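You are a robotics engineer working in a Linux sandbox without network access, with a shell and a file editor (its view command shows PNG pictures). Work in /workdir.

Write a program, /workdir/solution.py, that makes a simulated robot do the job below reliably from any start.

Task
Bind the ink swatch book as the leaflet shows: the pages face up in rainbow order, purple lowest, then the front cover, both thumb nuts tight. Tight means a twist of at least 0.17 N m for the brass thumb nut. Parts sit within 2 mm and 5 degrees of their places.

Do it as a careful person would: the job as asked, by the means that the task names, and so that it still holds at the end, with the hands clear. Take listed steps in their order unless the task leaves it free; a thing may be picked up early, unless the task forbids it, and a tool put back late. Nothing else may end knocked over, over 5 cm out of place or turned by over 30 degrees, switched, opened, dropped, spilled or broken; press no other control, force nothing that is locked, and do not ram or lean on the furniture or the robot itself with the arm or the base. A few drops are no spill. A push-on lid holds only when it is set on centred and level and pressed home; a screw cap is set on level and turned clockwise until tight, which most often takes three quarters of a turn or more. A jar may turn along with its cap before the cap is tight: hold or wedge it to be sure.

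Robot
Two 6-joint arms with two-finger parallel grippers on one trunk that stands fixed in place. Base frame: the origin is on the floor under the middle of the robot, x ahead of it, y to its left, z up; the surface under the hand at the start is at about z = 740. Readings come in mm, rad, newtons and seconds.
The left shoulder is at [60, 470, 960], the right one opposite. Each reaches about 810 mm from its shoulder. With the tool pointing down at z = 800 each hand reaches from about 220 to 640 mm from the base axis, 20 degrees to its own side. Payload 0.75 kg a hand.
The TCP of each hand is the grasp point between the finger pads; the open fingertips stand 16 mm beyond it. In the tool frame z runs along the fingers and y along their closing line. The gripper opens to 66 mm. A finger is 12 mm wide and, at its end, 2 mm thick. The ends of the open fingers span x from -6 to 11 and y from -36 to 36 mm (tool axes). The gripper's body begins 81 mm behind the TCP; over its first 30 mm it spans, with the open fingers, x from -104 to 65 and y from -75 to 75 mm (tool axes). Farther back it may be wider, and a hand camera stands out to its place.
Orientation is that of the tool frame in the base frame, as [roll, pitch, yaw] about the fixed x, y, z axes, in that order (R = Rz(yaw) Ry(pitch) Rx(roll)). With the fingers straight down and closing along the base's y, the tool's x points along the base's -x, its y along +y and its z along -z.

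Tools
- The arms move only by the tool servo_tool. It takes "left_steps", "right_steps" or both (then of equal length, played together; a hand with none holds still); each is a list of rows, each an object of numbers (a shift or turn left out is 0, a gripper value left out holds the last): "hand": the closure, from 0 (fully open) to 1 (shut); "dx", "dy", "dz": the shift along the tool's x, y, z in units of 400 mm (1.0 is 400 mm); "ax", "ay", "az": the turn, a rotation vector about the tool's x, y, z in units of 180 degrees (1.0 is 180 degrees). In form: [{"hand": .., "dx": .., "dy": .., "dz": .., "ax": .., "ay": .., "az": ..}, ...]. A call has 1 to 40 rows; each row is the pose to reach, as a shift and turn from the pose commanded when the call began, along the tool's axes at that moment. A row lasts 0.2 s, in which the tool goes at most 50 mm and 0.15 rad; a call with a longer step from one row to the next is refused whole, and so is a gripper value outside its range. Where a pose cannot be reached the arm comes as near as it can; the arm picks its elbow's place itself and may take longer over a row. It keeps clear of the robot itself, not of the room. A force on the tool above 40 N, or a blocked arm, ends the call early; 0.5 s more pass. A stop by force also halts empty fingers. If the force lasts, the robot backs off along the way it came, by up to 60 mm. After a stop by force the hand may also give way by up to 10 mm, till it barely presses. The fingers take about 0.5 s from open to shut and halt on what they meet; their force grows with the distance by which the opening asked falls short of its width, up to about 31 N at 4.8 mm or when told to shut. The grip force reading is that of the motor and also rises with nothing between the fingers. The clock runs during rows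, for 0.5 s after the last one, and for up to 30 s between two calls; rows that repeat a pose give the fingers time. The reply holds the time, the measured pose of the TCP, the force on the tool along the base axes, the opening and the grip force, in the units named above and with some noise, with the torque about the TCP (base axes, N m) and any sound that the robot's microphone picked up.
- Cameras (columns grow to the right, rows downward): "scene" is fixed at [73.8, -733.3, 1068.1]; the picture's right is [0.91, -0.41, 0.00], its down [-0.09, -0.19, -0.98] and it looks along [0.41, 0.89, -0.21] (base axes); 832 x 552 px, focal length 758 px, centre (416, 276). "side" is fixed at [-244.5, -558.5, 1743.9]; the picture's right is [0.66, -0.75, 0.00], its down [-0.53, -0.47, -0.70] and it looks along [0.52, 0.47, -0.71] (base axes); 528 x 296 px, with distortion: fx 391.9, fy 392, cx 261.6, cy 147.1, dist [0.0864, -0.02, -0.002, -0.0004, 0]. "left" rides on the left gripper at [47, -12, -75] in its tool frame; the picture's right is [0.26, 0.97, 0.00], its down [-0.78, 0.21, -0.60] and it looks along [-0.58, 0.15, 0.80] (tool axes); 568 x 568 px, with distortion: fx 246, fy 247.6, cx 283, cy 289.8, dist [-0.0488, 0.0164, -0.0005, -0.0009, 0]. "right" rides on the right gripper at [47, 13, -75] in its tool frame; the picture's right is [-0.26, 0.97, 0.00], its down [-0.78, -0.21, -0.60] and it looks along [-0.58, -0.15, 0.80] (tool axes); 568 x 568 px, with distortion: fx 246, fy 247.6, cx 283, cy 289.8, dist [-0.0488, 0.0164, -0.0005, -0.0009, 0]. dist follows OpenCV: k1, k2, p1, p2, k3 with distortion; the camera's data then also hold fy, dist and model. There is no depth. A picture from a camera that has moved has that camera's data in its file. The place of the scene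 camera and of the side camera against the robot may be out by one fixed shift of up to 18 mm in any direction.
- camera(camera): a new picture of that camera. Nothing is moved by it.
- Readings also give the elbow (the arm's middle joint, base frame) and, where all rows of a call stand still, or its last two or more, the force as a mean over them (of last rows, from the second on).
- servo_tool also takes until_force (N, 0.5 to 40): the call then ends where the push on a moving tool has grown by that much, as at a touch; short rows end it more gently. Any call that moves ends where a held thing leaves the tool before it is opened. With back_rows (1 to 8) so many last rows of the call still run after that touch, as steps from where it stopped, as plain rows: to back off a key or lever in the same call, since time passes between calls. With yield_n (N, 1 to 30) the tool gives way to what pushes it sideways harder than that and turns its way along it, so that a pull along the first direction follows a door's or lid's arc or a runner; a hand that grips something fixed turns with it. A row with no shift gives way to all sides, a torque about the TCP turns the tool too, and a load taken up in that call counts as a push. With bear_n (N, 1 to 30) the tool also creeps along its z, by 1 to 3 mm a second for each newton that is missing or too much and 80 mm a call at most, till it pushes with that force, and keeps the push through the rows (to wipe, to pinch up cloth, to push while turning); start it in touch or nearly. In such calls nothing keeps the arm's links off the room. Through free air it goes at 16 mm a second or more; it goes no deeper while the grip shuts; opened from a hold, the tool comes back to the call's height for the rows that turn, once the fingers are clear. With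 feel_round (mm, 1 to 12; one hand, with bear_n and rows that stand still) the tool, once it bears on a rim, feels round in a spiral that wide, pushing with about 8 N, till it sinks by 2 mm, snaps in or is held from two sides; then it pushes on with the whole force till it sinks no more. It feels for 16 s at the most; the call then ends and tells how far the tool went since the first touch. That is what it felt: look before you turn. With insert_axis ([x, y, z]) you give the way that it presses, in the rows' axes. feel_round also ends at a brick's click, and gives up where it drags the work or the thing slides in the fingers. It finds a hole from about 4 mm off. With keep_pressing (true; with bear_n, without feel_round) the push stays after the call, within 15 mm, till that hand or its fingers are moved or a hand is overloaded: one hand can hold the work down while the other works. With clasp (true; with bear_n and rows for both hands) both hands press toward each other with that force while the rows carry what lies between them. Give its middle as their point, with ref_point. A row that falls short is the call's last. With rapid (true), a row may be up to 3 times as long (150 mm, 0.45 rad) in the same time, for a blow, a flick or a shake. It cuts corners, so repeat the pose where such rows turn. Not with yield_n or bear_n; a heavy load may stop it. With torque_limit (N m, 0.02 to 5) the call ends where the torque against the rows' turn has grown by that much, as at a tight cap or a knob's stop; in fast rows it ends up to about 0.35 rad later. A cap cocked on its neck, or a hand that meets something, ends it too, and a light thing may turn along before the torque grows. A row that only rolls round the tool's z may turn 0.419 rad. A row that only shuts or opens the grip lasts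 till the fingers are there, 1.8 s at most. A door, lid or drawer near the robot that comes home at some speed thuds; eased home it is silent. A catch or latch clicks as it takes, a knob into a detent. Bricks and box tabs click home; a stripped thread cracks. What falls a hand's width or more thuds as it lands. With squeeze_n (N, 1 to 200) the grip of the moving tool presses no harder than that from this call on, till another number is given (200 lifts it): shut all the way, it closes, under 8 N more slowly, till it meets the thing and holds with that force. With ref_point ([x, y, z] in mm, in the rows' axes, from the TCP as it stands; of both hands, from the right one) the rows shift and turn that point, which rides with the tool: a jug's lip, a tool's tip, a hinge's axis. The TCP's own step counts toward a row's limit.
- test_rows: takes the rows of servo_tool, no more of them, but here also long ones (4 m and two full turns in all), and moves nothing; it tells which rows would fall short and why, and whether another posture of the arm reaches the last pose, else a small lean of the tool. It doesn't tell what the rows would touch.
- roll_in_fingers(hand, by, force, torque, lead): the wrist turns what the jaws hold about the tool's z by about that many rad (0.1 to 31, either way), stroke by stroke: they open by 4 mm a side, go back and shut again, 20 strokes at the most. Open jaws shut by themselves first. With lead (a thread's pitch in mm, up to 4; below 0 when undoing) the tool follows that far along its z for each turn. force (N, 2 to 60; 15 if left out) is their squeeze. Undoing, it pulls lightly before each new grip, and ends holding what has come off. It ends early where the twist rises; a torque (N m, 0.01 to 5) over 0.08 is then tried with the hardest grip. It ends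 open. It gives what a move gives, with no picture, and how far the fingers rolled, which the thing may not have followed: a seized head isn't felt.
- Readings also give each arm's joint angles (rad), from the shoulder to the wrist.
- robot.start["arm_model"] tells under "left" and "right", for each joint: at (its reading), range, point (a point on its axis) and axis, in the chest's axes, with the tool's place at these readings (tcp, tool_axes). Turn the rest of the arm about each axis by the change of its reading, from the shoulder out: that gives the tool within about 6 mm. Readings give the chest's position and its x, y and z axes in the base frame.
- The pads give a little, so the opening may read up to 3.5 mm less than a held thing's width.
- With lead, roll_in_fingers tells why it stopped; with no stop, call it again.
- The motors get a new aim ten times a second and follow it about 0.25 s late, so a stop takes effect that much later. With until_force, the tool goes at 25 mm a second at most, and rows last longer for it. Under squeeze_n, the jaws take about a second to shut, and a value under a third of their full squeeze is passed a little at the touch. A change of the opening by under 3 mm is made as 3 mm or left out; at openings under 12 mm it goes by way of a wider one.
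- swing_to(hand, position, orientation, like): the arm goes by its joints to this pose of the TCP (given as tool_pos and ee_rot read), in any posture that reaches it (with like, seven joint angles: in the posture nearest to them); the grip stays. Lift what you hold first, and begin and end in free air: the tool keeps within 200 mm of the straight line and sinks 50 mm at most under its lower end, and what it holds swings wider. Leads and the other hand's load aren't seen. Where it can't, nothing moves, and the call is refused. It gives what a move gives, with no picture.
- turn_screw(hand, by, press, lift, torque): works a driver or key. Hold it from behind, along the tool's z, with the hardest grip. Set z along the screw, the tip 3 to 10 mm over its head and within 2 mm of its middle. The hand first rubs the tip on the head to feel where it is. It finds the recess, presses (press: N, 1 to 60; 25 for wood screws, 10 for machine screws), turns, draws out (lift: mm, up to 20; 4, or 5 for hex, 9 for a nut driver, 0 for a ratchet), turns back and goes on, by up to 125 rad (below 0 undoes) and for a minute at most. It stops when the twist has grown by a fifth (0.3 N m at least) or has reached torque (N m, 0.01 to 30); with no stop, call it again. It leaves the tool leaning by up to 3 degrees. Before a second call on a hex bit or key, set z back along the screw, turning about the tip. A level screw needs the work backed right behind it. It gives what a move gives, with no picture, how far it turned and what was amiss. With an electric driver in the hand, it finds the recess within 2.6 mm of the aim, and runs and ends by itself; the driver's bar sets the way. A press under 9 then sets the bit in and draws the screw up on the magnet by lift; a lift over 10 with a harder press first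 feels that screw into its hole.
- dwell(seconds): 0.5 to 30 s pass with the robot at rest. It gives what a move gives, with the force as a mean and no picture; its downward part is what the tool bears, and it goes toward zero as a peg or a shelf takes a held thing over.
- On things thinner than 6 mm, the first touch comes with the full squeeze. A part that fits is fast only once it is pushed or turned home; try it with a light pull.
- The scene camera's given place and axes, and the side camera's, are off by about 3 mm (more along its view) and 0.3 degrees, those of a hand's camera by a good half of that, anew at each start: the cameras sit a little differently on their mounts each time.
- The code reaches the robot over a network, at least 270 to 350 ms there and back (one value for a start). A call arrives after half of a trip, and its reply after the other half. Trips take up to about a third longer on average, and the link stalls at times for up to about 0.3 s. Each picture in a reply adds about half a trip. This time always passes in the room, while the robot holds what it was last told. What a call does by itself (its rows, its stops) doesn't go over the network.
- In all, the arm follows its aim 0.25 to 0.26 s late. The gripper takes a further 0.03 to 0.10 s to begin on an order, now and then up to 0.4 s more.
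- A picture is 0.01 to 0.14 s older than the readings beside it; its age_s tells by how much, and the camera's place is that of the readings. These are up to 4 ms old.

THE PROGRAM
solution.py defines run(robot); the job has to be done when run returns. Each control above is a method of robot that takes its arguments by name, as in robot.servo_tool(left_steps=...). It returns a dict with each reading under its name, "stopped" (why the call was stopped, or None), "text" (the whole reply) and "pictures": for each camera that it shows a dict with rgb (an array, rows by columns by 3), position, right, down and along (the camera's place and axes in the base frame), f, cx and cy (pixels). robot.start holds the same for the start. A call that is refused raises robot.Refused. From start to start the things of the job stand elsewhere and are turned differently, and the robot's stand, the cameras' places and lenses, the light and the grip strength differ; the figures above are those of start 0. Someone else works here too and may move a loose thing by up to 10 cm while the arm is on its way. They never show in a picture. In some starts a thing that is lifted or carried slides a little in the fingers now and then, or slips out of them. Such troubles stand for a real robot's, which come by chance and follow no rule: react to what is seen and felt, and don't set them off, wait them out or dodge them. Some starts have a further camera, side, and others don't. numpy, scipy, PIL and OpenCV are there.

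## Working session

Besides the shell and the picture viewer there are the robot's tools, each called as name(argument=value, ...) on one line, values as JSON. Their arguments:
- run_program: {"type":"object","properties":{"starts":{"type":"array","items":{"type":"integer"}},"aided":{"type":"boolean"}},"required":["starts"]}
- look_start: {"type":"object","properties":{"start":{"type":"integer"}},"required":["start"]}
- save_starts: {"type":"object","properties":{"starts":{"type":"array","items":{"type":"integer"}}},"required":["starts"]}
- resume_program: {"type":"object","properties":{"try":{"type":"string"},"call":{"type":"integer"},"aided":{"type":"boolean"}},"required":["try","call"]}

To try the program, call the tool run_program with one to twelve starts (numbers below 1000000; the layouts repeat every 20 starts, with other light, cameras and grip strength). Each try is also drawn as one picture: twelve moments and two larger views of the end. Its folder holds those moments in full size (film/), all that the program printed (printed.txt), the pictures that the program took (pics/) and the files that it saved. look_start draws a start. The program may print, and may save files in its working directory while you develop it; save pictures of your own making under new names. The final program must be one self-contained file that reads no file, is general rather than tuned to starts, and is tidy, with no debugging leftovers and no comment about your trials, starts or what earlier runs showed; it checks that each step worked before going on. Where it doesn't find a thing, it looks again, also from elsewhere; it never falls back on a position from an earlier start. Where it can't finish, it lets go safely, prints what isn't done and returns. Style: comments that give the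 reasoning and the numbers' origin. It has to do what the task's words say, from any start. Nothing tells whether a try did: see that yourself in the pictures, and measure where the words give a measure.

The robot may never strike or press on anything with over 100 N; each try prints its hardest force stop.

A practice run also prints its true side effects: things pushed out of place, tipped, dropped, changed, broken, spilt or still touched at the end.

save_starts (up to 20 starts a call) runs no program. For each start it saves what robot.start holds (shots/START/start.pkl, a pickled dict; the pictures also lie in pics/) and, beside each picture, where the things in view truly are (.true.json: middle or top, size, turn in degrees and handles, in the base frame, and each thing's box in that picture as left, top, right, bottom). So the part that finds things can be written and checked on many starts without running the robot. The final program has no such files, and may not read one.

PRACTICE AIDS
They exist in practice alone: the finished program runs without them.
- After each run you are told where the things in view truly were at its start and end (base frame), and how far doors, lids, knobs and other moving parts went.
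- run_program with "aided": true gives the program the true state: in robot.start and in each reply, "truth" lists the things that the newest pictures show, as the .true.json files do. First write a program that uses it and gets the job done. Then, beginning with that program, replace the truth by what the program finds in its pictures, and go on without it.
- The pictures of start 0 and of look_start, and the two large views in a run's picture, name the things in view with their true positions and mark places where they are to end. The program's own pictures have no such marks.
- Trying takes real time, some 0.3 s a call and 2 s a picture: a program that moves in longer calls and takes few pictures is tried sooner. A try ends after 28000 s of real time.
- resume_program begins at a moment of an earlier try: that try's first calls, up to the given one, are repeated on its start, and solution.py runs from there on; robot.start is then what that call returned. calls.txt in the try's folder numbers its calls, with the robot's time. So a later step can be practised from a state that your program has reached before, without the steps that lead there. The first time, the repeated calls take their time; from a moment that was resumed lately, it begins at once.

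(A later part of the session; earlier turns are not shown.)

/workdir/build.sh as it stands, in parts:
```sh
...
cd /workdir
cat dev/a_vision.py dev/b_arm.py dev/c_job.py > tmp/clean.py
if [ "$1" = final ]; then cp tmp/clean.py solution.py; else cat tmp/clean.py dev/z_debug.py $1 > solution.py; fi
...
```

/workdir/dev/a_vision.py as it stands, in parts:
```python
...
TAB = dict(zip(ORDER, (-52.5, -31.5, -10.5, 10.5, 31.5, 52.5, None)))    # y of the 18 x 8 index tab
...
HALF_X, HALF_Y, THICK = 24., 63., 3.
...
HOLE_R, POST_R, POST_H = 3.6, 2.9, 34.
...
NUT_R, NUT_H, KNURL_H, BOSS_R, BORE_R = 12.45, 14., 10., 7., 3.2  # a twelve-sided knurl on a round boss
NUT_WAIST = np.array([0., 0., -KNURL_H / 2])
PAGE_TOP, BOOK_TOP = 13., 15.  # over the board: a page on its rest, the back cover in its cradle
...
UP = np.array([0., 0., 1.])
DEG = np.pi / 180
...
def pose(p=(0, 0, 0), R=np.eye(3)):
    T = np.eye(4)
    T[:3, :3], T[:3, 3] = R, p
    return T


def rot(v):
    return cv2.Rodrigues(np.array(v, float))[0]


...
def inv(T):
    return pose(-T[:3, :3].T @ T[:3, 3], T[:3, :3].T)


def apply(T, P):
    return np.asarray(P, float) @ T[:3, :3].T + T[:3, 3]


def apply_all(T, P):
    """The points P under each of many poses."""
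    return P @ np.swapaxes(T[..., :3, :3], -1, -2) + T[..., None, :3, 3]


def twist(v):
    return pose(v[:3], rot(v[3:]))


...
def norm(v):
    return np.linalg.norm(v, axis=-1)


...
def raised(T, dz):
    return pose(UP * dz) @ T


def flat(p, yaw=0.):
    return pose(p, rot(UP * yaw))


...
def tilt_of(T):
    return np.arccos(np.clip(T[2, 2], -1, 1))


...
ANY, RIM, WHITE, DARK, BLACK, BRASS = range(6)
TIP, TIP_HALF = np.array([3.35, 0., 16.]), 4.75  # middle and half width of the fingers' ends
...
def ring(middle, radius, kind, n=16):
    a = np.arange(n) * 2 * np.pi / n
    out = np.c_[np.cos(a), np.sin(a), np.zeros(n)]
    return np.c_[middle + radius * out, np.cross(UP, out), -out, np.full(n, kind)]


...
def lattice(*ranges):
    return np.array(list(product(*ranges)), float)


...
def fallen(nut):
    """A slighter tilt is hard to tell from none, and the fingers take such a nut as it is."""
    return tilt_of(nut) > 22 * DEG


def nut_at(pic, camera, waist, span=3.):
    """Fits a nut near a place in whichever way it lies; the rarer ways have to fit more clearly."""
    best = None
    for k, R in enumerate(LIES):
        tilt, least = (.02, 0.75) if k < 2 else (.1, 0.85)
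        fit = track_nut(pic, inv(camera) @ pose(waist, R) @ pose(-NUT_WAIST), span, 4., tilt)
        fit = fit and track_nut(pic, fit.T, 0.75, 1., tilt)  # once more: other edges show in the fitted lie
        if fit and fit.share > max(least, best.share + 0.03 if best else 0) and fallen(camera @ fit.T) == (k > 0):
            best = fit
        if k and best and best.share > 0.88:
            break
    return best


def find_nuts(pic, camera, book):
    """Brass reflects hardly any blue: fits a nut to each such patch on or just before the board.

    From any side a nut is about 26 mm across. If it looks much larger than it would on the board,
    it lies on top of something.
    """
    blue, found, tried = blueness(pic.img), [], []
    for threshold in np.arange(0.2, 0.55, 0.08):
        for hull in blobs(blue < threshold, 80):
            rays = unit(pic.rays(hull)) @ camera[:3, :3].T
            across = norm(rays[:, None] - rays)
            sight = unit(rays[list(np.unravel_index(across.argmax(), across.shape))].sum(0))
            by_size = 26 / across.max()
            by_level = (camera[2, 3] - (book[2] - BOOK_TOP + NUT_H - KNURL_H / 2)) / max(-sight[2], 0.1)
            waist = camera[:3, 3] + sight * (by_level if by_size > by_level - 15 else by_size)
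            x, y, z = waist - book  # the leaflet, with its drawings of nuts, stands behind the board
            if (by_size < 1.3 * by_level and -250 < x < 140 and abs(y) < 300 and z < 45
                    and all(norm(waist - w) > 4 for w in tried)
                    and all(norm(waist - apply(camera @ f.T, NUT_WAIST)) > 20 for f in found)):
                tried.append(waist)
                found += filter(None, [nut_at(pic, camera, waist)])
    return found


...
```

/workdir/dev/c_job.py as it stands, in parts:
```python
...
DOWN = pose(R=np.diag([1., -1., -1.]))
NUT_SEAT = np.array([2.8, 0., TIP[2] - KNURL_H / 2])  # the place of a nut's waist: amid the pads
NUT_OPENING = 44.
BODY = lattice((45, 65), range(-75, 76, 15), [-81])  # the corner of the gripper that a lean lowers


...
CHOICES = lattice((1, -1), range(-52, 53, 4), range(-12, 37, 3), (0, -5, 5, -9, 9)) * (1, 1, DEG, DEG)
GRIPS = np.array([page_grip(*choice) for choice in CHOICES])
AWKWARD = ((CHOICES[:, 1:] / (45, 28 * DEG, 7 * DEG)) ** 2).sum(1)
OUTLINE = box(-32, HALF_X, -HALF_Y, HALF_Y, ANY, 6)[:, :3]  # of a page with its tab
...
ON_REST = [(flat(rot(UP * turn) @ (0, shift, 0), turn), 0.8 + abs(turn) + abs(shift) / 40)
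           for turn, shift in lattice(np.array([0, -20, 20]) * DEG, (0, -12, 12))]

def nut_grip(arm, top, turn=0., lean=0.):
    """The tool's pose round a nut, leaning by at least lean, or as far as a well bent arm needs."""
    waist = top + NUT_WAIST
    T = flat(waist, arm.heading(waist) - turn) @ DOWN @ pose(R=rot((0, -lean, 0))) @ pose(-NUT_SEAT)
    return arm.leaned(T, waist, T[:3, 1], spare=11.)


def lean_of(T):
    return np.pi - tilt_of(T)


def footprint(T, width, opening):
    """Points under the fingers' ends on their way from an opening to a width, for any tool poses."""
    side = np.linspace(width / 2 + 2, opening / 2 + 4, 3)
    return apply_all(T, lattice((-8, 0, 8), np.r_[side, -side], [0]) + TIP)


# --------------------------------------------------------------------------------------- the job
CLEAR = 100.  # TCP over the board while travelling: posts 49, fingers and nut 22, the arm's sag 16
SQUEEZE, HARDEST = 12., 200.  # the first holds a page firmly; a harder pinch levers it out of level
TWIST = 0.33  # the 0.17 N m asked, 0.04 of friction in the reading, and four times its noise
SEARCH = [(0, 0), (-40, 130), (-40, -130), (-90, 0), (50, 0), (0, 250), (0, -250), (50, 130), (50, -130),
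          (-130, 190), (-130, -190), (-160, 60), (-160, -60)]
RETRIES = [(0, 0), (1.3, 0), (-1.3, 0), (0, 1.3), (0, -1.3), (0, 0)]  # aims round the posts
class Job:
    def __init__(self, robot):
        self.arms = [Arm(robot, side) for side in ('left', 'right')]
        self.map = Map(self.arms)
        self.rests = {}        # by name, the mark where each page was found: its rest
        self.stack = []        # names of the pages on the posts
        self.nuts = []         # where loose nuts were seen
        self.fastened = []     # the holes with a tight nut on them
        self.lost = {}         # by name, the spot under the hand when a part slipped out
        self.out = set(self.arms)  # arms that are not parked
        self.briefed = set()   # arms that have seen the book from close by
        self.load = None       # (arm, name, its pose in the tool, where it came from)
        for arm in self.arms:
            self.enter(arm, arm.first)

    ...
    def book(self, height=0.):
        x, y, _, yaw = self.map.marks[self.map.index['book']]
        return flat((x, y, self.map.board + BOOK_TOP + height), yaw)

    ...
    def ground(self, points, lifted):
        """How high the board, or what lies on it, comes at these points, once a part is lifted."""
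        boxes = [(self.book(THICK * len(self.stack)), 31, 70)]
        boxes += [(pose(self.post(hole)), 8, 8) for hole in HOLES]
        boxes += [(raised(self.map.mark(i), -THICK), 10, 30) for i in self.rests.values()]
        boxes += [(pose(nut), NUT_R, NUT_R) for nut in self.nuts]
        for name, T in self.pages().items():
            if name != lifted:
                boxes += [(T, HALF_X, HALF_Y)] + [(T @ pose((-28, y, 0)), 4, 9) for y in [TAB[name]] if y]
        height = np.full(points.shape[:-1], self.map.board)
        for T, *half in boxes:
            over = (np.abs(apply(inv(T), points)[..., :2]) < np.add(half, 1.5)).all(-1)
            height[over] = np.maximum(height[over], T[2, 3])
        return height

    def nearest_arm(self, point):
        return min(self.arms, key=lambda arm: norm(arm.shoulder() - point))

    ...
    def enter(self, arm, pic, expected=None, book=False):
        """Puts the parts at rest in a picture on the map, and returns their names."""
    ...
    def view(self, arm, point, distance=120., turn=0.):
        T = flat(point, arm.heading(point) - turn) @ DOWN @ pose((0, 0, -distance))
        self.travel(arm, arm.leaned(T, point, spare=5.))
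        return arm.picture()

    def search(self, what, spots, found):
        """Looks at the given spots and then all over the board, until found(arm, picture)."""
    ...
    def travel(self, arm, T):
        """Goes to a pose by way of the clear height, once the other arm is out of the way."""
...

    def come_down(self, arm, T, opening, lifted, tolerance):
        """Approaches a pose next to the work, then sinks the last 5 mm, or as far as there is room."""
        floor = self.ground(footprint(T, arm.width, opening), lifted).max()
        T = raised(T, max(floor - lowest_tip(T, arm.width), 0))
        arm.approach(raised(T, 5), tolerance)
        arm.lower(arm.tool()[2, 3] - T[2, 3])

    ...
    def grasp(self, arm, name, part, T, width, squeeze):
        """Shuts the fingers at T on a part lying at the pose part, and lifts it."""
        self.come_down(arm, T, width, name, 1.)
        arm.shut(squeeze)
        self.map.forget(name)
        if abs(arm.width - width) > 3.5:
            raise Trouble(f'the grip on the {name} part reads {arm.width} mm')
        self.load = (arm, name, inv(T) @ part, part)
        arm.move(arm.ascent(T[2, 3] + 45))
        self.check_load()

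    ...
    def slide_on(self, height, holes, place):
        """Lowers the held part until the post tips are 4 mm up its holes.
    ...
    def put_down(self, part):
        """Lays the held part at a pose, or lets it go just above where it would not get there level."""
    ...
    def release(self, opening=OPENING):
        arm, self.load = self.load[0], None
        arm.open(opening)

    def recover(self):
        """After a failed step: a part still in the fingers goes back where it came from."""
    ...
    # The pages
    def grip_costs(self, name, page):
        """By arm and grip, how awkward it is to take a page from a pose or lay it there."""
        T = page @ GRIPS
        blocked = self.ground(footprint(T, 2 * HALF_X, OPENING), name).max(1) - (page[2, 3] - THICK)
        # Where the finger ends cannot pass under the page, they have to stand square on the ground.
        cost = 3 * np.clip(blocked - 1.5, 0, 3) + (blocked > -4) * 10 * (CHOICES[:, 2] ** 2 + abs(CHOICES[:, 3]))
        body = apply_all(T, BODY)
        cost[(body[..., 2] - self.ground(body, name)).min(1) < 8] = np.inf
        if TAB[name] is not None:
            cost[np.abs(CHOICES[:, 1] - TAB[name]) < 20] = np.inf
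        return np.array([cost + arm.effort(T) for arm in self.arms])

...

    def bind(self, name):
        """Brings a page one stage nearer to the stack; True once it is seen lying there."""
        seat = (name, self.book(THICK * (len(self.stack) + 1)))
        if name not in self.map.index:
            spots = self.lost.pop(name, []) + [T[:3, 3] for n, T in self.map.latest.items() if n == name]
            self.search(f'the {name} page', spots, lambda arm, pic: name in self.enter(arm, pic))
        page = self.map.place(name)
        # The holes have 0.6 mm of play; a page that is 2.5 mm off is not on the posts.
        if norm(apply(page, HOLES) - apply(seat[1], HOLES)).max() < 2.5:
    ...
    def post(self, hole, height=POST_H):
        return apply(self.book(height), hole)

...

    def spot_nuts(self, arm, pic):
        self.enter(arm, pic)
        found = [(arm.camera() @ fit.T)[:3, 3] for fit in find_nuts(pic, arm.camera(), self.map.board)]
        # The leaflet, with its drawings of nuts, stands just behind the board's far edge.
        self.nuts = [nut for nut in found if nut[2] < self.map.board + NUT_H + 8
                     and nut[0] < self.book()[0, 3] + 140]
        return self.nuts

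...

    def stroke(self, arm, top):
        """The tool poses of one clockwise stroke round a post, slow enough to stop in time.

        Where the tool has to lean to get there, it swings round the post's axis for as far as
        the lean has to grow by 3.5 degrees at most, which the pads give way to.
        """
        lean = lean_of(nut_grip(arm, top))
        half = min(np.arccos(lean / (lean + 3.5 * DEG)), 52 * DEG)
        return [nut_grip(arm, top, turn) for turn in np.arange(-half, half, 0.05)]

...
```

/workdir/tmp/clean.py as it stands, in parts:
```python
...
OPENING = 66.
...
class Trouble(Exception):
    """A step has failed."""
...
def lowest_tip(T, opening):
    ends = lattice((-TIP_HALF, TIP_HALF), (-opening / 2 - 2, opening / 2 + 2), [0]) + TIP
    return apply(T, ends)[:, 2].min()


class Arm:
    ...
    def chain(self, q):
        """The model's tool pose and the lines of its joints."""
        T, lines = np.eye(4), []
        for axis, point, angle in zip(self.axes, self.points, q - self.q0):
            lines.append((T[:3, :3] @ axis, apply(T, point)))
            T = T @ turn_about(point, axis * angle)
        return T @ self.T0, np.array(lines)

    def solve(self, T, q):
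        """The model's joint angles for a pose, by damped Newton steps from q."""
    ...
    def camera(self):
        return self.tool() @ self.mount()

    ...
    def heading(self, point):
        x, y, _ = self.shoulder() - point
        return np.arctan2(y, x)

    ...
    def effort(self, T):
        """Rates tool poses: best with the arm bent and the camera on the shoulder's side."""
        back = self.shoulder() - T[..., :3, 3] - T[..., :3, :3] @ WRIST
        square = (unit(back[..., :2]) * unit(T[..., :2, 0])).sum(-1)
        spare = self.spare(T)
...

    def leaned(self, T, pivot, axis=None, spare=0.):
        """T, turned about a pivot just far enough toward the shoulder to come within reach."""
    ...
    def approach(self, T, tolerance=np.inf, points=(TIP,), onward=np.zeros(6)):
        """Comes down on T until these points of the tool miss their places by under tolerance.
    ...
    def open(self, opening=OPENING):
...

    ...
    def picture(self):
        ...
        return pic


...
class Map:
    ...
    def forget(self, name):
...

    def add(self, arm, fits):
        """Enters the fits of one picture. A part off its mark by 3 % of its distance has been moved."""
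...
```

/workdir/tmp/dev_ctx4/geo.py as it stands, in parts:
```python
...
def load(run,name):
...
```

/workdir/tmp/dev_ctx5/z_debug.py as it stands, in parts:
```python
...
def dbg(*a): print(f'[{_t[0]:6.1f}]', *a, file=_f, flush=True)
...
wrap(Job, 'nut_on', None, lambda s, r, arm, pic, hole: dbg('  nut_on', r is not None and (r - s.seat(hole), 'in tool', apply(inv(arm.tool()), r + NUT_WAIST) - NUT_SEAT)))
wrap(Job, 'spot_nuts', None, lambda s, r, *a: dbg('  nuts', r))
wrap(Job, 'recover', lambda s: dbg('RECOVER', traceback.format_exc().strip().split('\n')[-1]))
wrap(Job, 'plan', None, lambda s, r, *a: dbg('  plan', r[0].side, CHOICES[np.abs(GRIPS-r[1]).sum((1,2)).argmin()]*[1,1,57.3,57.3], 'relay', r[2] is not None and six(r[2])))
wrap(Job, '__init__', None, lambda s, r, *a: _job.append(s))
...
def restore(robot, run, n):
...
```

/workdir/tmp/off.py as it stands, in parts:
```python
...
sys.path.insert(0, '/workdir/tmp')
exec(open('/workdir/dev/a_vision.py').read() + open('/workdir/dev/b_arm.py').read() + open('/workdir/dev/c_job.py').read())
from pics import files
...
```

View /workdir/tmp/a.png

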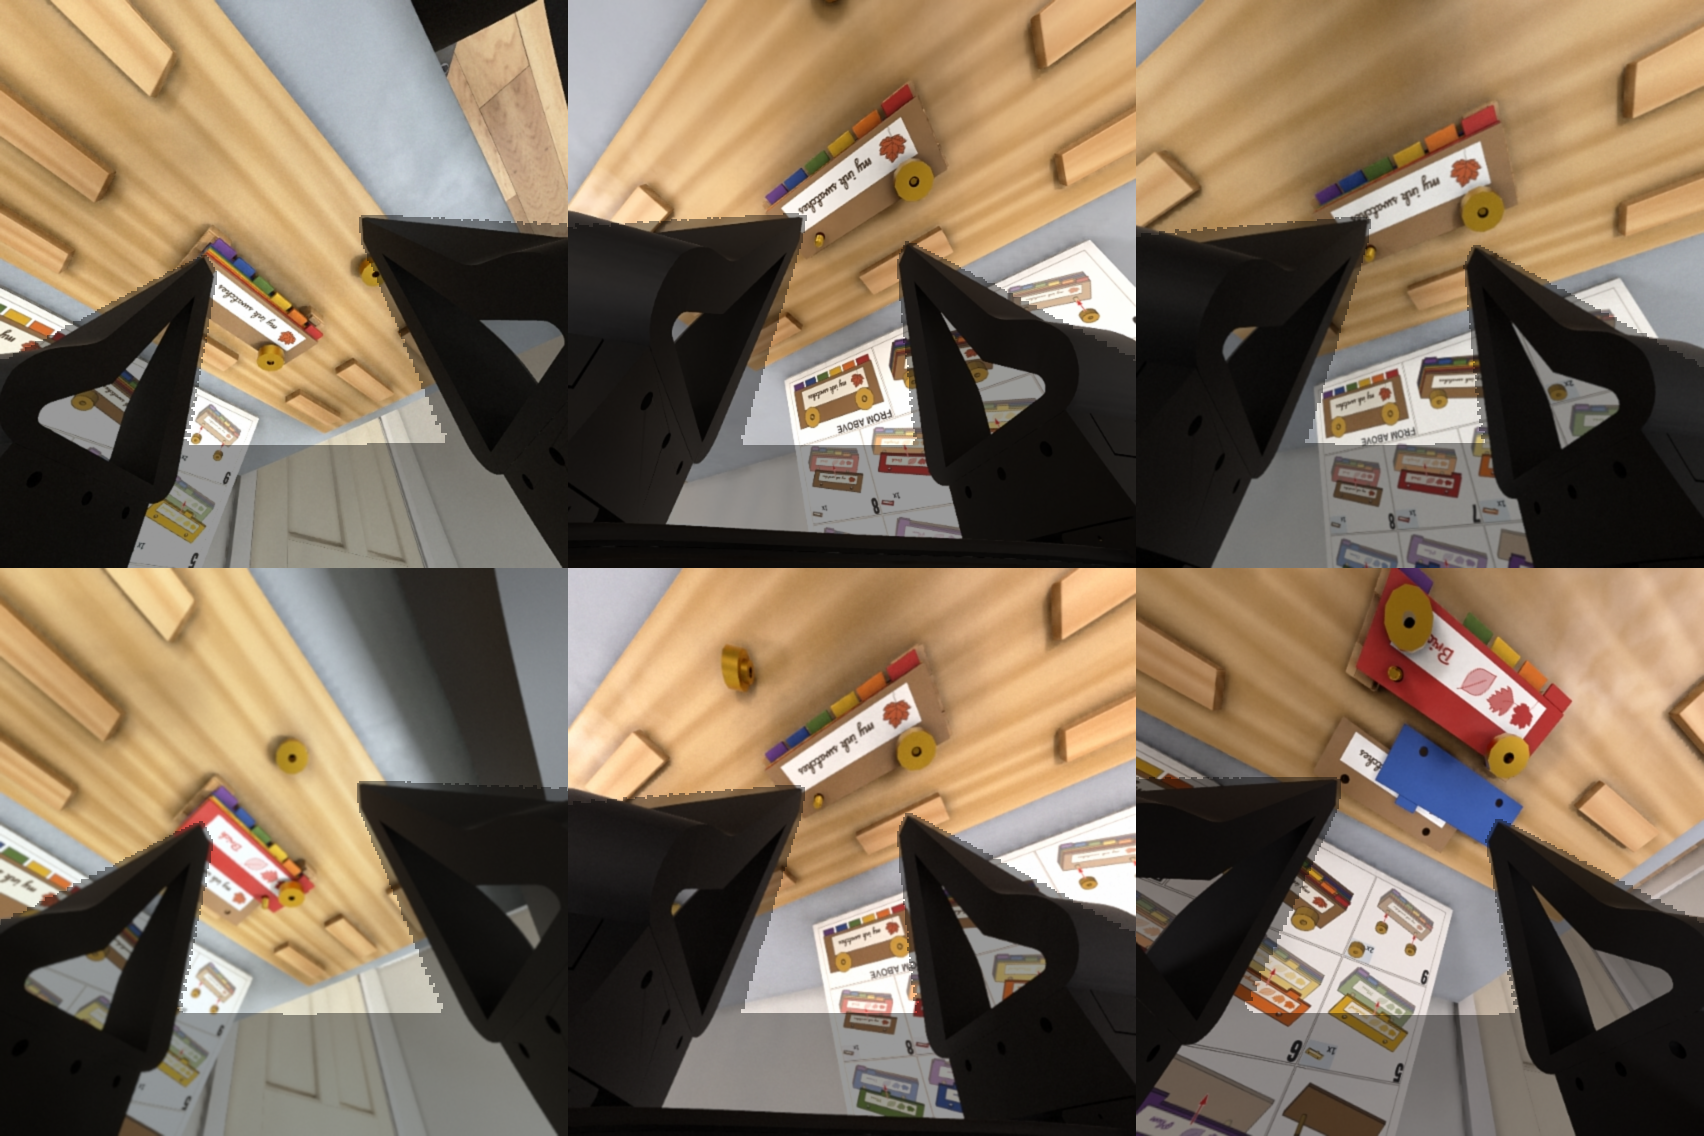

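```bash
cd /workdir && python3 - <<'EOF'
def sub(s,a,b):
    assert s.count(a)==1,(s.count(a),a); return s.replace(a,b)
p='dev/a_vision.py'; s=open(p).read()
s=sub(s,"(.02, 0.75) if k < 2","(.02, 0.7) if k < 2")
s=sub(s,"""                    and all(norm(waist - apply(camera @ f.T, NUT_WAIST)) > 20 for f in found)):""",
"""                    and all(norm(np.cross(sight, (camera @ f.T - camera)[:3, 3])) > 16 for f in found)):""")
open(p,'w').write(s)

p='dev/c_job.py'; s=open(p).read()
s=sub(s,"""BODY = lattice((45, 65), range(-75, 76, 15), [-81])  # the corner of the gripper that a lean lowers
""","""NUT_HULL = np.vstack([ring(-UP * h, r, ANY)[:, :3] for h, r in ((0, NUT_R), (KNURL_H, NUT_R), (NUT_H, BOSS_R))])
LEANS = np.arange(-32, 43, 2) * DEG  # at either end the gripper's body is 25 mm over the finger ends
""")
s=sub(s,'''def nut_grip(arm, top, turn=0., lean=0.):
    """The tool's pose round a nut, leaning by at least lean, or as far as a well bent arm needs."""
    waist = top + NUT_WAIST
    T = flat(waist, arm.heading(waist) - turn) @ DOWN @ pose(R=rot((0, -lean, 0))) @ pose(-NUT_SEAT)
    return arm.leaned(T, waist, T[:3, 1], spare=11.)
''','''def page_grips(page):
    """The grips for a page as it lies. If one long edge is up, the fingers still close level."""
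    roll = np.arctan2(page[2, 0], page[2, 2])
    return inv(page) @ raised(page @ pose(R=rot((0, roll, 0))), -HALF_X * abs(page[2, 0])) @ GRIPS


def pinch(waist, heading, lean):
    """The tool's pose round a nut, leaning about the level line on which the fingers close."""
    return flat(waist, heading) @ DOWN @ pose(R=rot((0, -lean, 0))) @ pose(-NUT_SEAT)


def nut_grip(arm, top, turn=0., lean=0.):
    """The pinch of an upright nut, leaning by at least lean, or as far as a well bent arm needs."""
    waist = top + NUT_WAIST
    T = pinch(waist, arm.heading(waist) - turn, lean)
    return arm.leaned(T, waist, T[:3, 1], spare=11.)
''')
s=sub(s,'''    return apply_all(T, lattice((-8, 0, 8), np.r_[side, -side], [0]) + TIP)
''','''    return apply_all(T, lattice((-8, 0, 8), np.r_[side, -side], [0]) + TIP)


def hull(opening):
    """Points on the fingers' widening flanks, and 8 mm under the gripper's body, in the tool's frame."""
    flanks = [(x * (TIP_HALF + 0.22 * back), y * (opening / 2 + 2 + 0.45 * back), -back)
              for x, y, back in lattice((1, -1), (1, -1), (14, 22, 32, 44))]
    return np.r_[flanks + TIP, lattice((-104, -84, 45, 65), range(-75, 76, 15), [-73])]
''')
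s=sub(s,"self.nuts = []         # where loose nuts were seen","self.nuts = []         # the poses of loose nuts")
s=sub(s,"boxes += [(pose(nut), NUT_R, NUT_R) for nut in self.nuts]",
        "boxes += [(pose(apply(nut, NUT_WAIST) + 8 * UP), NUT_R, NUT_R) for nut in self.nuts]")
s=sub(s,'''    def nearest_arm(self, point):''','''    def hindrance(self, T, opening, lifted):
        """Infinite for those tool poses where the hand would hit something with more than its ends."""
        P = apply_all(T, hull(opening))
        return np.where((P[..., 2] > self.ground(P, lifted)).all(-1), 0., np.inf)

    def nearest_arm(self, point):''')
s=sub(s,'''        floor = self.ground(footprint(T, arm.width, opening), lifted).max()
        T = raised(T, max(floor - lowest_tip(T, arm.width), 0))
''','''        floor = self.ground(footprint(T, arm.width, opening), lifted).max() - press
        T = raised(T, max(floor - lowest_tip(T, max(arm.width, opening)), 0))
''')
s=sub(s,"def come_down(self, arm, T, opening, lifted, tolerance):","def come_down(self, arm, T, opening, lifted, tolerance, press=0.):")
s=sub(s,"""        self.come_down(arm, T, width, name, 1.)
""","""        self.come_down(arm, T, width, name, 1., press=1.)  # on the board, the ends have to be right down
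""")
s=sub(s,"if abs(arm.width - width) > 3.5:\n            raise Trouble(f'the grip","if not 0.7 * width < arm.width < width + 3.5:\n            raise Trouble(f'the grip")
i=s.index("    def grip_costs"); j=s.index("    def bind(")
s=s[:i]+'''    def grip_costs(self, name, page, grips=GRIPS):
        """By arm and grip, how awkward it is to take a page from a pose or lay it there."""
        T = page @ grips
        under = apply(page, CHOICES[:, [1]] * (0, 1, 0) - THICK * UP)[:, 2] - HALF_X * abs(page[2, 0])
        blocked = self.ground(footprint(T, 2 * HALF_X, OPENING), name).max(1) - under
        # Where the finger ends cannot pass under the page, they have to stand square on the ground.
        cost = 3 * np.clip(blocked - 1.5, 0, 3) + (blocked > -4) * 10 * (CHOICES[:, 2] ** 2 + abs(CHOICES[:, 3]))
        cost += self.hindrance(T, OPENING, name)
        if TAB[name] is not None:
            cost[np.abs(CHOICES[:, 1] - TAB[name]) < 20] = np.inf
        return np.array([cost + arm.effort(T) for arm in self.arms])

    def plan(self, name, page):
        """Arm, grip and, unless the page can go straight to the posts, a rest to lay it on first.

        That is the case if the posts are too far for a handy grip, or if the page has fallen askew.
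        """
        grips = page_grips(page)
        take = AWKWARD + self.grip_costs(name, page, grips)
        thread = 2 * np.array([arm.effort(self.book(POST_H + THICK) @ GRIPS) for arm in self.arms])
        cost, stop = take + thread + 20 * (tilt_of(page) > 4 * DEG), None
        for (offset, toll), rest in product(ON_REST, map(self.map.mark, self.rests.values())):
            there = rest @ offset
            free = self.ground(apply(there, OUTLINE), name).max() < there[2, 3] - 1.5
            if free and take.min() / 2 + toll < cost.min():  # a mere hand-over needs less care: half
                via = ((take + self.grip_costs(name, there, grips)) / 2 + toll
                       + (AWKWARD + self.grip_costs(name, there) + thread).min())
                if via.min() < cost.min():
                    cost, stop = via, there
        if cost.min() == np.inf:
            raise Trouble(f'the {name} page is out of reach')
        a, g = np.unravel_index(cost.argmin(), cost.shape)
        return self.arms[a], grips[g], stop

'''+s[j:]
i=s.index("    def spot_nuts"); j=s.index("    def stroke(")
s=s[:i]+'''    def spot_nuts(self, arm, pic, again=False):
        """Notes the loose nuts. One that seems to have fallen over must show in a second look too."""
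        self.enter(arm, pic)
        self.nuts = []
        found = [arm.camera() @ fit.T for fit in find_nuts(pic, arm.camera(), self.book()[:3, 3])]
        waists = apply_all(np.reshape(found, (-1, 4, 4)), NUT_WAIST[None])
        self.nuts = [nut for nut, waist in zip(found, waists) if waist[0, 2] > self.ground(waist, None)[0] + 1]
        if self.nuts and all(map(fallen, self.nuts)) and not again:
            return self.spot_nuts(arm, self.view(arm, self.nuts[0][:3, 3], 80., 0.5 * arm.sense), True)
        return self.nuts

    def take_nut(self, arm, nut, grip):
        """Picks up a nut, once a close look has shown that it lies as expected."""
        waist = apply(nut, NUT_WAIST)
        self.travel(arm, arm.leaned(raised(grip, 50), waist))
        arm.open(NUT_OPENING)
        arm.approach(arm.leaned(raised(grip, 24), waist))
        pic = arm.picture()
        self.enter(arm, pic)
        fit = nut_at(pic, arm.camera(), waist, 6.)
        if not fit or (arm.camera() @ fit.T)[:3, 2] @ nut[:3, 2] < np.cos(22 * DEG):
            self.lost['nut'] = [waist]
            raise Trouble('the nut no longer lies as it did')
        shift = pose(apply(arm.camera() @ fit.T, NUT_WAIST) - waist)
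        self.grasp(arm, 'nut', shift @ nut, shift @ grip, 2 * NUT_R, HARDEST)

    def pinch_costs(self, arm, T, opening):
        blocked = self.ground(footprint(T, 2 * NUT_R, opening), None).max(-1) - apply_all(T, TIP[None])[..., 0, 2]
        return arm.effort(T) + np.maximum(blocked, 0) + self.hindrance(T, opening, None)

    def right_nut(self, nut):
        """Turns a fallen nut toward upright: takes it leaning one way, and lays it down leaning the other.

        From upside down that takes two goes, by way of its rim.
        """
        ways = lattice(np.arange(0, 360, 6) * DEG, LEANS)
        T = np.array([pinch(apply(nut, NUT_WAIST), *way) for way in ways])
        x, y, z = (nut[:3, 2] @ T[:, :3, :3]).T  # the nut's axis in the tool
        upright = np.abs(np.arctan2(-x, -z) - LEANS.mean())  # how far from a middling lean it would stand up
        cost = 10 * np.maximum(upright - np.ptp(LEANS) / 2, 0) + upright + 10 * np.abs(y)
        cost = np.array([cost + self.pinch_costs(arm, T, NUT_OPENING) for arm in self.arms])
        if cost.min() == np.inf:
            raise Trouble('the fallen nut is out of reach')
        a, g = np.unravel_index(cost.argmin(), cost.shape)
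        self.take_nut(self.arms[a], nut, T[g])
        arm, _, held, _ = self.load
        lean = np.clip(np.arctan2(-held[0, 2], -held[2, 2]), LEANS[0], LEANS[-1])
        spots = apply(self.book(NUT_R - BOOK_TOP), lattice((-100, -80), range(-60, 61, 30), [0]))
        T = np.array([pinch(spot, arm.heading(spot) + turn * DEG, lean) for spot in spots for turn in range(0, 360, 15)
                      if self.ground(ring(spot, 25., ANY)[:, :3], None).max() == self.map.board] or [T[g]])
        part = T[self.pinch_costs(arm, T, OPENING).argmin()] @ held
        self.put_down(raised(part, self.map.board - apply(part, NUT_HULL)[:, 2].min()))
        self.lost['nut'] = [part[:3, 3]]

    def fetch_nut(self, arm, hole):
        tip = self.post(hole)
        self.search('a loose nut', self.lost.pop('nut', []) + [nut[:3, 3] for nut in self.nuts], self.spot_nuts)
        self.nuts.sort(key=lambda nut: (fallen(nut), norm(nut[:3, 3] - tip)))
        nut = self.nuts.pop(0)
        if fallen(nut):
            return self.right_nut(nut)
        top, lean = nut[:3, 3], lean_of(nut_grip(arm, tip + NUT_H * UP))
        turns = np.array([0, 1, -1, 2, -2, 3, -3]) * 0.45
        T = np.array([nut_grip(arm, top, turn, lean) for turn in turns])
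        k = (self.pinch_costs(arm, T, NUT_OPENING) + np.abs(turns)).argmin()
        self.take_nut(arm, flat(top, arm.heading(top) - turns[k]), T[k])
        self.slide_on(NUT_H, [-UP * NUT_H], lambda: flat(self.post(hole), arm.heading(tip)))
        self.release(NUT_OPENING)

'''+s[j:]
open(p,'w').write(s)
EOF
sed -i "s/dbg('  nuts', r))/dbg('  nuts', [six(T) for T in r]))/; s/CHOICES\[np.abs(GRIPS-r\[1\]).sum((1,2)).argmin()\]/CHOICES[np.abs(page_grips(a[1])-r[1]).sum((1,2)).argmin()]/" dev/z_debug.py && ./build.sh && cat tmp/t_plan.py && grep -n "CHECKPOINT\|TRUTH\|DROP" runs/015_start6/dbg.txt | cut -c1-220 | head -70
```

```text
1482 solution.py
import sys,time,pickle; sys.path.insert(0,'dev')
exec(open('tmp/off.py').read())
from truthfit import BOOK
LAY=dict(purple=(0,-190),blue=(88,190),green=(-88,-190),yellow=(-88,190),orange=(88,-190),red=(0,190),cover=(92,0))
seen=set()
for s in range(20):
    if BOOK[s] in seen: continue
    seen.add(BOOK[s])
    class Rb: start=pickle.load(open(f'shots/{s}/start.pkl','rb'))
    j=Job.__new__(Job); j.arms=[Arm(Rb,h) for h in('left','right')]; j.map=m=Map(j.arms); j.rests={}; j.stack=[]; j.nuts=[]; j.load=None
    for a in j.arms: a.error[1]=float(sys.argv[1])*DEG
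    def put(n,T): m.index[n]=len(m.marks); m.marks.append(np.r_[T[:3,3],yaw_of(T)]); m.latest[n]=T
    for n,p in LAY.items(): put(n,flat((*np.add(BOOK[s],p),763))); j.rests[n]=m.index[n]
    put('book',flat((*BOOK[s],765)))
    print('layout',s,BOOK[s],'nut leans',[ (round(lean_of(nut_grip(a,j.seat(h)+2*UP))/DEG,1),len(j.stroke(a,j.seat(h)+2*UP))) for h in HOLES for a in [j.nearest_arm(j.post(h))]])
    t0=time.time()
    for n in ORDER:
        txt=''
        for _ in range(4):
            try: a,g,stop=j.plan(n,m.place(n))
            except Trouble as t: txt+=str(t); break
            c=CHOICES[np.abs(GRIPS-g).sum((1,2)).argmin()]*[1,1,57.3,57.3]
            txt+=f' {a.side[0]}{c.round().astype(int).tolist()} sp{a.spare(m.place(n)@g):.0f}/{a.spare((j.book(37) if stop is None else stop)@g):.0f}'
            if stop is None: break
            txt+=f' -> {(stop[:2,3]-BOOK[s]).round()} {yaw_of(stop)/DEG:.0f} |'; put(n,stop)
        if '->' in txt or 'reach' in txt or abs(c[1])>24: print('   ',n,txt)
        j.stack.append(n); put(n,j.book(3*len(j.stack)))
    print('    t',round(time.time()-t0,1))
5:[   6.5] CHECKPOINT 4
21:[  42.6] DROP purple 6 15
25:[  53.8] TRUTH {'name': 'purple swatch page', 'centre': [364.0, -160.0, 761.0], 'yaw': -90.0, 'tilt': 0, 'foot_top_z': [760.0, 763.0]}
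56:[ 115.5] CHECKPOINT 61
58:[ 115.5] CHECKPOINT 61
74:[ 148.6] DROP blue 4 15
78:[ 159.3] TRUTH {'name': 'blue swatch page', 'centre': [453.0, 230.0, 761.0], 'yaw': -90.0, 'tilt': 0, 'foot_top_z': [760.0, 763.0]}
109:[ 222.8] CHECKPOINT 118
140:[ 294.1] DROP green 10 16
144:[ 305.8] TRUTH {'name': 'green swatch page', 'centre': [326.0, -69.0, 763.0], 'yaw': -87.0, 'tilt': 19, 'foot_top_z': [747.0, 778.0]}
177:[ 395.7] CHECKPOINT 208
179:[ 395.7] CHECKPOINT 208
191:[ 416.2] DROP yellow 8 16
195:[ 428.0] TRUTH {'name': 'yellow swatch page', 'centre': [301.0, 197.0, 760.0], 'yaw': -89.0, 'tilt': 17, 'foot_top_z': [750.0, 770.0]}
196:[ 428.0] TRUTH {'name': 'folded yellow t-shirt', 'centre': [350.0, -715.0, 771.0], 'yaw': -89.0, 'tilt': 0, 'foot_top_z': [761.0, 782.0]}
197:[ 428.0] TRUTH {'name': 'folded yellow t-shirt', 'centre': [360.0, -711.0, 750.0], 'yaw': -91.0, 'tilt': 0, 'foot_top_z': [738.0, 762.0]}
294:[ 632.5] CHECKPOINT 330
296:[ 632.5] CHECKPOINT 330
312:[ 668.9] DROP orange 4 15
316:[ 679.5] TRUTH {'name': 'orange swatch page', 'centre': [454.0, -159.0, 761.0], 'yaw': -91.0, 'tilt': 0, 'foot_top_z': [760.0, 763.0]}
347:[ 742.9] CHECKPOINT 388
349:[ 742.9] CHECKPOINT 388
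365:[ 775.2] DROP red 8 14
369:[ 787.0] TRUTH {'name': 'red swatch page', 'centre': [385.0, 159.0, 772.0], 'yaw': -88.0, 'tilt': 10, 'foot_top_z': [760.0, 784.0]}
400:[ 850.2] CHECKPOINT 445
402:[ 850.2] CHECKPOINT 445
414:[ 874.2] DROP cover 8 12
418:[ 885.6] TRUTH {'name': 'front cover', 'centre': [439.0, 38.0, 759.0], 'yaw': -88.0, 'tilt': 16, 'foot_top_z': [750.0, 768.0]}
419:[ 885.6] TRUTH {'name': 'back cover with posts', 'centre': [370.0, 35.0, 780.0], 'yaw': -90.0, 'tilt': 0, 'foot_top_z': [762.0, 799.0]}
442:[ 944.1] CHECKPOINT 489
447:[ 951.4] CHECKPOINT 492
452:[ 958.7] CHECKPOINT 495
457:[ 966.0] CHECKPOINT 498
462:[ 973.2] CHECKPOINT 501
469:[ 981.4] CHECKPOINT 505
488:[1010.5] DROP nut 9 12
492:[1019.9] TRUTH {'name': 'brass thumb nut', 'centre': [298.0, 73.0, 757.0], 'yaw': -147.0, 'tilt': 180, 'foot_top_z': [750.0, 764.0]}
493:[1019.9] TRUTH {'name': 'brass thumb nut', 'centre': [280.0, -4.0, 757.0], 'yaw': -90.0, 'tilt': 0, 'foot_top_z': [750.0, 764.0]}
494:[1019.9] CHECKPOINT 528
536:[1108.5] TRUTH {'name': 'brass thumb nut', 'centre': [298.0, 73.0, 757.0], 'yaw': -147.0, 'tilt': 180, 'foot_top_z': [750.0, 764.0]}
537:[1108.5] TRUTH {'name': 'brass thumb nut', 'centre': [280.0, -4.0, 757.0], 'yaw': -90.0, 'tilt': 0, 'foot_top_z': [750.0, 764.0]}
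538:[1108.5] CHECKPOINT 575
567:[1169.5] CHECKPOINT 607
600:[1253.7] CHECKPOINT 647
605:[1261.4] CHECKPOINT 651
691:[1455.8] CHECKPOINT 755
777:[1646.3] CHECKPOINT 858
863:[1836.6] CHECKPOINT 961
935:[1994.6] CHECKPOINT 1045
1027:[2203.8] CHECKPOINT 1154
1113:[2393.7] CHECKPOINT 1257
1199:[2585.4] CHECKPOINT 1360
```

```bash
cd /workdir && python3 - <<'EOF'
def sub(s,a,b):
    assert s.count(a)==1,(s.count(a),a); return s.replace(a,b)
p='dev/a_vision.py'; s=open(p).read()
s=sub(s,"""        if fit and fit.share > max(least, best.share + 0.03 if best else 0) and fallen(camera @ fit.T) == (k > 0):
""","""        if fit and fit.share > least and (not best or fit.share > best.share + 0.03 and fallen(camera @ fit.T)):
""")
open(p,'w').write(s)
EOF
python3 tmp/t_plan.py 0 > tmp/plan_new.txt; sed 's#/workdir/dev/#/workdir/tmp/dev_ctx5/#g' tmp/off.py > tmp/off5.py; sed 's#tmp/off.py#tmp/off5.py#' tmp/t_plan.py > tmp/t_plan5.py; python3 tmp/t_plan5.py 0 > tmp/plan_old.txt; diff tmp/plan_old.txt tmp/plan_new.txt; cat tmp/plan_new.txt | cut -c1-200; sed -n 191,215p runs/015_start6/dbg.txt | cut -c1-200; sed -n 414,445p runs/015_start6/dbg.txt | cut -c1-200
```

```text
2c2
<     t 1.1
---
>     t 1.9
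5c5
<     t 1.9
---
>     t 4.3
7c7
<     t 1.7
---
>     t 4.1
10c10
<     t 1.9
---
>     t 4.4
12c12
<     t 1.1
---
>     t 1.9
14c14
<     purple  r[-1, -4, 9, 0] sp30/16 -> [  -4. -179.] 20 | l[1, 32, 36, 0] sp12/82
---
>     purple  r[-1, -4, 9, 0] sp30/16 -> [  -4. -179.] 20 | l[1, 40, 33, 0] sp12/81
17c17
<     t 19.5
---
>     t 72.3
19c19
<     t 1.1
---
>     t 1.9
23c23
<     t 8.8
---
>     t 33.7
26c26
<     t 3.6
---
>     t 12.1
layout 0 (420, 35) nut leans [(np.float64(0.0), 37), (np.float64(4.5), 37)]
    t 1.9
layout 1 (420, 135) nut leans [(np.float64(0.0), 37), (np.float64(0.0), 37)]
    orange  r[-1, -4, 12, 0] sp15/137 -> [ -88. -190.] 0 | l[1, 8, 3, 0] sp19/112
    t 4.3
layout 3 (420, 185) nut leans [(np.float64(0.0), 37), (np.float64(0.0), 37)]
    t 4.1
layout 4 (470, 185) nut leans [(np.float64(0.0), 37), (np.float64(0.0), 37)]
    orange  r[-1, -28, 30, -5] sp9/142 -> [ -88. -190.] 0 | l[1, 0, 0, 0] sp19/92
    t 4.4
layout 6 (370, 35) nut leans [(np.float64(0.0), 37), (np.float64(0.0), 37)]
    t 1.9
layout 7 (520, 85) nut leans [(np.float64(1.7), 37), (np.float64(15.4), 25)]
    purple  r[-1, -4, 9, 0] sp30/16 -> [  -4. -179.] 20 | l[1, 40, 33, 0] sp12/81
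    orange  r[-1, -28, 24, -5] sp9/128 -> [ -88. -190.] 20 | l[1, 8, 27, 0] sp11/55
    cover  l[1, 32, 30, -5] sp4/232 -> [-88. 190.] 0 | l[1, 8, 9, 0] sp192/18
    t 72.3
layout 11 (420, 235) nut leans [(np.float64(0.0), 37), (np.float64(0.0), 37)]
    t 1.9
layout 18 (520, 135) nut leans [(np.float64(0.0), 37), (np.float64(6.6), 35)]
    purple  l[1, 32, 33, -5] sp9/113
    orange  r[-1, -44, 33, -5] sp2/153 -> [ -88. -190.] 0 | l[1, 8, 21, 0] sp18/69
    t 33.7
layout 19 (470, 35) nut leans [(np.float64(0.0), 37), (np.float64(13.4), 27)]
    green  r[-1, -32, 18, 0] sp206/15
    t 12.1
[ 416.2] DROP yellow 8 16
[ 423.8] RECOVER <run_path>.Trouble: dropped on purpose
[ 428.0]   open went [-0.01 -0.28 -0.22 -0.09  0.12 -0.4 ] #223 F [0.4, -0.8, 0.4] M [0.1, 0.08, 0.0] w 65.7 g 0.0
[ 428.0]    #224 picture scene
[ 428.0] TRUTH {'name': 'yellow swatch page', 'centre': [301.0, 197.0, 760.0], 'yaw': -89.0, 'tilt': 17, 'foot_top_z': [750.0, 770.0]}
[ 428.0] TRUTH {'name': 'folded yellow t-shirt', 'centre': [350.0, -715.0, 771.0], 'yaw': -89.0, 'tilt': 0, 'foot_top_z': [761.0, 782.0]}
[ 428.0] TRUTH {'name': 'folded yellow t-shirt', 'centre': [360.0, -711.0, 750.0], 'yaw': -91.0, 'tilt': 0, 'foot_top_z': [738.0, 762.0]}
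[ 428.0] BIND yellow False book [376.4   34.77 766.06] yaw -0.0 tilt [0. 0.]
[ 432.4]    #227 picture left
[ 432.4]     saw cover(0.97,[-1.2  0.9  2.2]) green(0.92,[-0.2  0.5  1.8]) orange(0.99,[-1.9  3.2  2.6]) | marks 17
[ 436.6]    #230 picture left
[ 436.6]     saw yellow(1.00,[-0.9  0.1  2.9]) green(0.99,[ 0.6 -1.2  0.1]) red(0.97,[-0.2 -0.2  0.4]) cover(1.00,[-1.1  1.3  2. ]) | marks 18
[ 436.6]   plan left [  1. -12.   0.   0.] relay False
[ 441.4]    #233 picture left
[ 441.4]     saw green(0.88,[-0.  0.  1.]) orange(1.00,[-0.5  0.3  0.2]) book(0.84,[-0.9  0.8  1.1]) | marks 18
[ 446.2]    #236 picture left
[ 446.2]     saw cover(0.95,[ 0.2 -0.  -0.1]) green(0.86,[ 0.1  0.3 -0.2]) book(0.71,[ 0.4 -0.1 -0.2]) | marks 18
[ 453.2]   approach left [315.13 181.76 794.18] x 1 miss [-0.1   0.45 -0.24 -0.08  0.03 -0.06] lag [-2.7  13.58  6.84 -0.44 -2.69 -0.3 ] #238 F [0.6, -0.6, 1.4] M [0.09, 0.09, -0.04] w 65.7 g 0.0
[ 454.5]    #240 picture left
[ 454.5]     saw yellow(0.97,[ 0.6 -0.2  2.3]) | marks 18
[ 462.4]   approach left [315.22 182.28 781.98] x 2 miss [-0.78 -0.28 -2.05  0.15  0.08  0.09] lag [-2.06 14.86 -3.05 -3.31 -2.91 -0.85] #242 F [-1.5, 1.9, 1.0] M [0.02, 0.03, 0.01] w 65.7 g 0.2
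[ 463.6]   lower 2.9 went [-0.02  0.01 -2.12 -0.12  0.06 -0.01] #243 F [-1.7, 1.2, 1.9] M [0.05, 0.08, -0.03] w 65.7 g 0.1
[ 467.2]   shut went [ 1.22  0.05 -1.05  0.12 -0.28 -0.06] #244 F [-0.1, 1.2, 0.8] M [-0.01, -0.03, 0.0] w 0.0 g 6.8
[ 467.2] RECOVER <run_path>.Trouble: the grip on the yellow part reads 0.0 mm
[ 468.6]   open went [-0.01 -0.2  -0.   -0.11 -0.   -0.06] #245 F [-1.0, 0.4, 0.8] M [-0.03, -0.03, 0.01] w 65.7 g 0.0
[ 874.2] DROP cover 8 12
[ 881.4] RECOVER <run_path>.Trouble: dropped on purpose
[ 885.6]   open went [-0.1 -0.1  0.3 -0.  -0.   0. ] #461 F [1.1, -0.8, -1.1] M [0.05, 0.0, 0.03] w 66.1 g 0.0
[ 885.6]    #462 picture scene
[ 885.6] TRUTH {'name': 'front cover', 'centre': [439.0, 38.0, 759.0], 'yaw': -88.0, 'tilt': 16, 'foot_top_z': [750.0, 768.0]}
[ 885.6] TRUTH {'name': 'back cover with posts', 'centre': [370.0, 35.0, 780.0], 'yaw': -90.0, 'tilt': 0, 'foot_top_z': [762.0, 799.0]}
[ 885.6] BIND cover False book [377.07  35.3  767.17] yaw 0.2 tilt [0. 0.]
[ 889.9]    #465 picture left
[ 889.9]     saw cover(0.87,[ 1.2  0.1 -2.5]) red(0.94,[ 0.1 -0.3  0.4]) | marks 31
[ 889.9]   plan left [1. 0. 0. 0.] relay False
[ 893.7]    #468 picture left
[ 893.7]     saw cover(0.88,[ 1.1  0.1 -2.3]) red(0.92,[ 0.  -0.1  0.2]) book(0.95,[-0.   0.4 -0. ]) | marks 31
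[ 898.6]    #471 picture left
[ 898.6]     saw red(0.91,[-0.  -0.1 -0. ]) cover(0.94,[ 1.1  0.1 -2.5]) book(0.96,[ 0.4 -0.1 -0.3]) | marks 31
[ 905.6]   approach left [441.52  34.33 796.38] x 1 miss [-0.82 -0.43  0.92 -0.23 -0.23 -0.46] lag [-3.45 10.04  7.33  1.22 -1.19 -3.12] #473 F [0.8, -0.8, 3.1] M [0.1, 0.12, 0.03] w 65.7 g 0.0
[ 906.9]    #475 picture left
[ 906.9]     saw cover(0.86,[ 0.5  0.  -2.1]) | marks 31
[ 922.1]   approach left [441.62  34.1  792.8 ] x 4 miss [-0.18 -0.16  2.59 -0.2  -0.11 -0.12] lag [-1.36 18.51  8.63 -0.48 -7.22  2.32] #479 F [-0.7, 1.6, 7.5] M [0.17, 0.31, 0.0] w 65.4 g 0.2
[ 925.1]   lower 7.6 went [ 4.72  0.19 -6.04 -0.61 -0.52  0.18] #481 F [2.0, 0.1, 8.7] M [0.19, 0.45, 0.01] w 65.0 g 0.0
[ 929.1]   shut went [ -3.78   1.79 -10.84   0.87   0.63  -0.07] #482 F [-0.3, 0.3, 5.0] M [0.09, -0.03, -0.02] w 0.0 g 17.7
[ 929.1] RECOVER <run_path>.Trouble: the grip on the cover part reads 0.0 mm
[ 930.5]   open went [ 6.95  1.46  3.65 -0.48 -0.71  0.46] #483 F [5.9, -1.6, 6.1] M [0.14, 0.28, 0.08] w 63.5 g 0.2
[ 930.5] BIND cover False book [377.08  35.31 767.16] yaw 0.2 tilt [0. 0.]
[ 935.8]    #486 picture left
[ 935.8]     saw cover(0.85,[-0.5  0.1  1. ]) red(0.90,[-3.9  0.7 -0.3]) | marks 32
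[ 935.8]   plan left [ 1. 40.  0. -9.] relay [289.06 224.98 764.51] yaw -0.1 tilt [0. 0.]
[ 943.1] RECOVER <run_path>.Trouble: the left hand has met something
[ 944.1]   open went [ 0.2  0.  -0.1  0.  -0.   0. ] #489 F [1.4, 2.3, 11.5] M [0.22, 0.54, -0.02] w 63.8 g 0.1
[ 944.1] CHECKPOINT 489
[ 944.1] BIND cover [441.75  37.99 760.92] yaw 0.3 tilt [ -1.93 -16.15] book [376.97  35.35 767.09] yaw 0.2 tilt [0. 0.]
[ 944.1]   plan left [ 1. 40.  0. -9.] relay [289.06 224.98 764.51] yaw -0.1 tilt [0. 0.]
[ 950.4] RECOVER <run_path>.Trouble: the left hand has met something
```

```bash
cd /workdir && python3 - <<'EOF'
def sub(s,a,b):
    assert s.count(a)==1,(s.count(a),a); return s.replace(a,b)
p='dev/c_job.py'; s=open(p).read()
s=sub(s,"""        P = apply_all(T, hull(opening))
        return np.where((P[..., 2] > self.ground(P, lifted)).all(-1), 0., np.inf)
""","""        P = apply_all(T, hull(opening))
        hit = P[..., 2] < self.book(POST_H + NUT_H)[2, 3]
        hit[hit] = P[hit][:, 2] < self.ground(P[hit], lifted)
        return np.where(hit.any(-1), np.inf, 0.)
""")
open(p,'w').write(s)
EOF
cat >> dev/z_debug.py <<'EOF'
def advance(j, robot, run, n0, n1):
    for n, name, k, r in pickle.load(open(f'/workdir/runs/{run}/log.pkl', 'rb')):
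        if n0 < n <= n1:
            for a in j.arms:
                rows = k.get(a.side + '_steps')
                if a.side + '_tool_pos' in r: a.take(r)
                if rows:
                    w = rows[-1]; j.out.add(a)
                    a.aim = a.q.copy() if r['stopped'] else a.solve(a.chain(a.aim)[0] @ twist(np.r_[np.array([w['dx'], w['dy'], w['dz']]) * 400, np.array([w['ax'], w['ay'], w['az']]) * np.pi]), a.q)
    robot.n = n1
def truth(robot, tag):
    for t in robot.camera(camera='scene').get('truth', []):
        if tag in t.get('name', '') and 'shirt' not in t['name'] and 'posts' not in t['name']: dbg('TRUTH', {k: v for k, v in t.items() if k not in ('box', 'size')})
EOF
cat > dev/x6.py <<'EOF'
def _run(robot):
    j = restore(robot, '015_start6', 208); advance(j, robot, '015_start6', 208, 224)
    j.map.forget('yellow'); j.briefed.clear()
    for k in range(5):
        try:
            if j.bind('yellow'): print('done'); break
        except Trouble as t: print(t); j.recover()
        truth(robot, 'yellow')
EOF
./build.sh dev/x6.py; python3 tmp/t_plan.py 0 | grep " t "
```

```text
1505 solution.py
    t 1.0
    t 2.3
    t 2.2
    t 2.3
    t 1.0
    t 36.2
    t 1.0
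    t 16.0
    t 6.0
```

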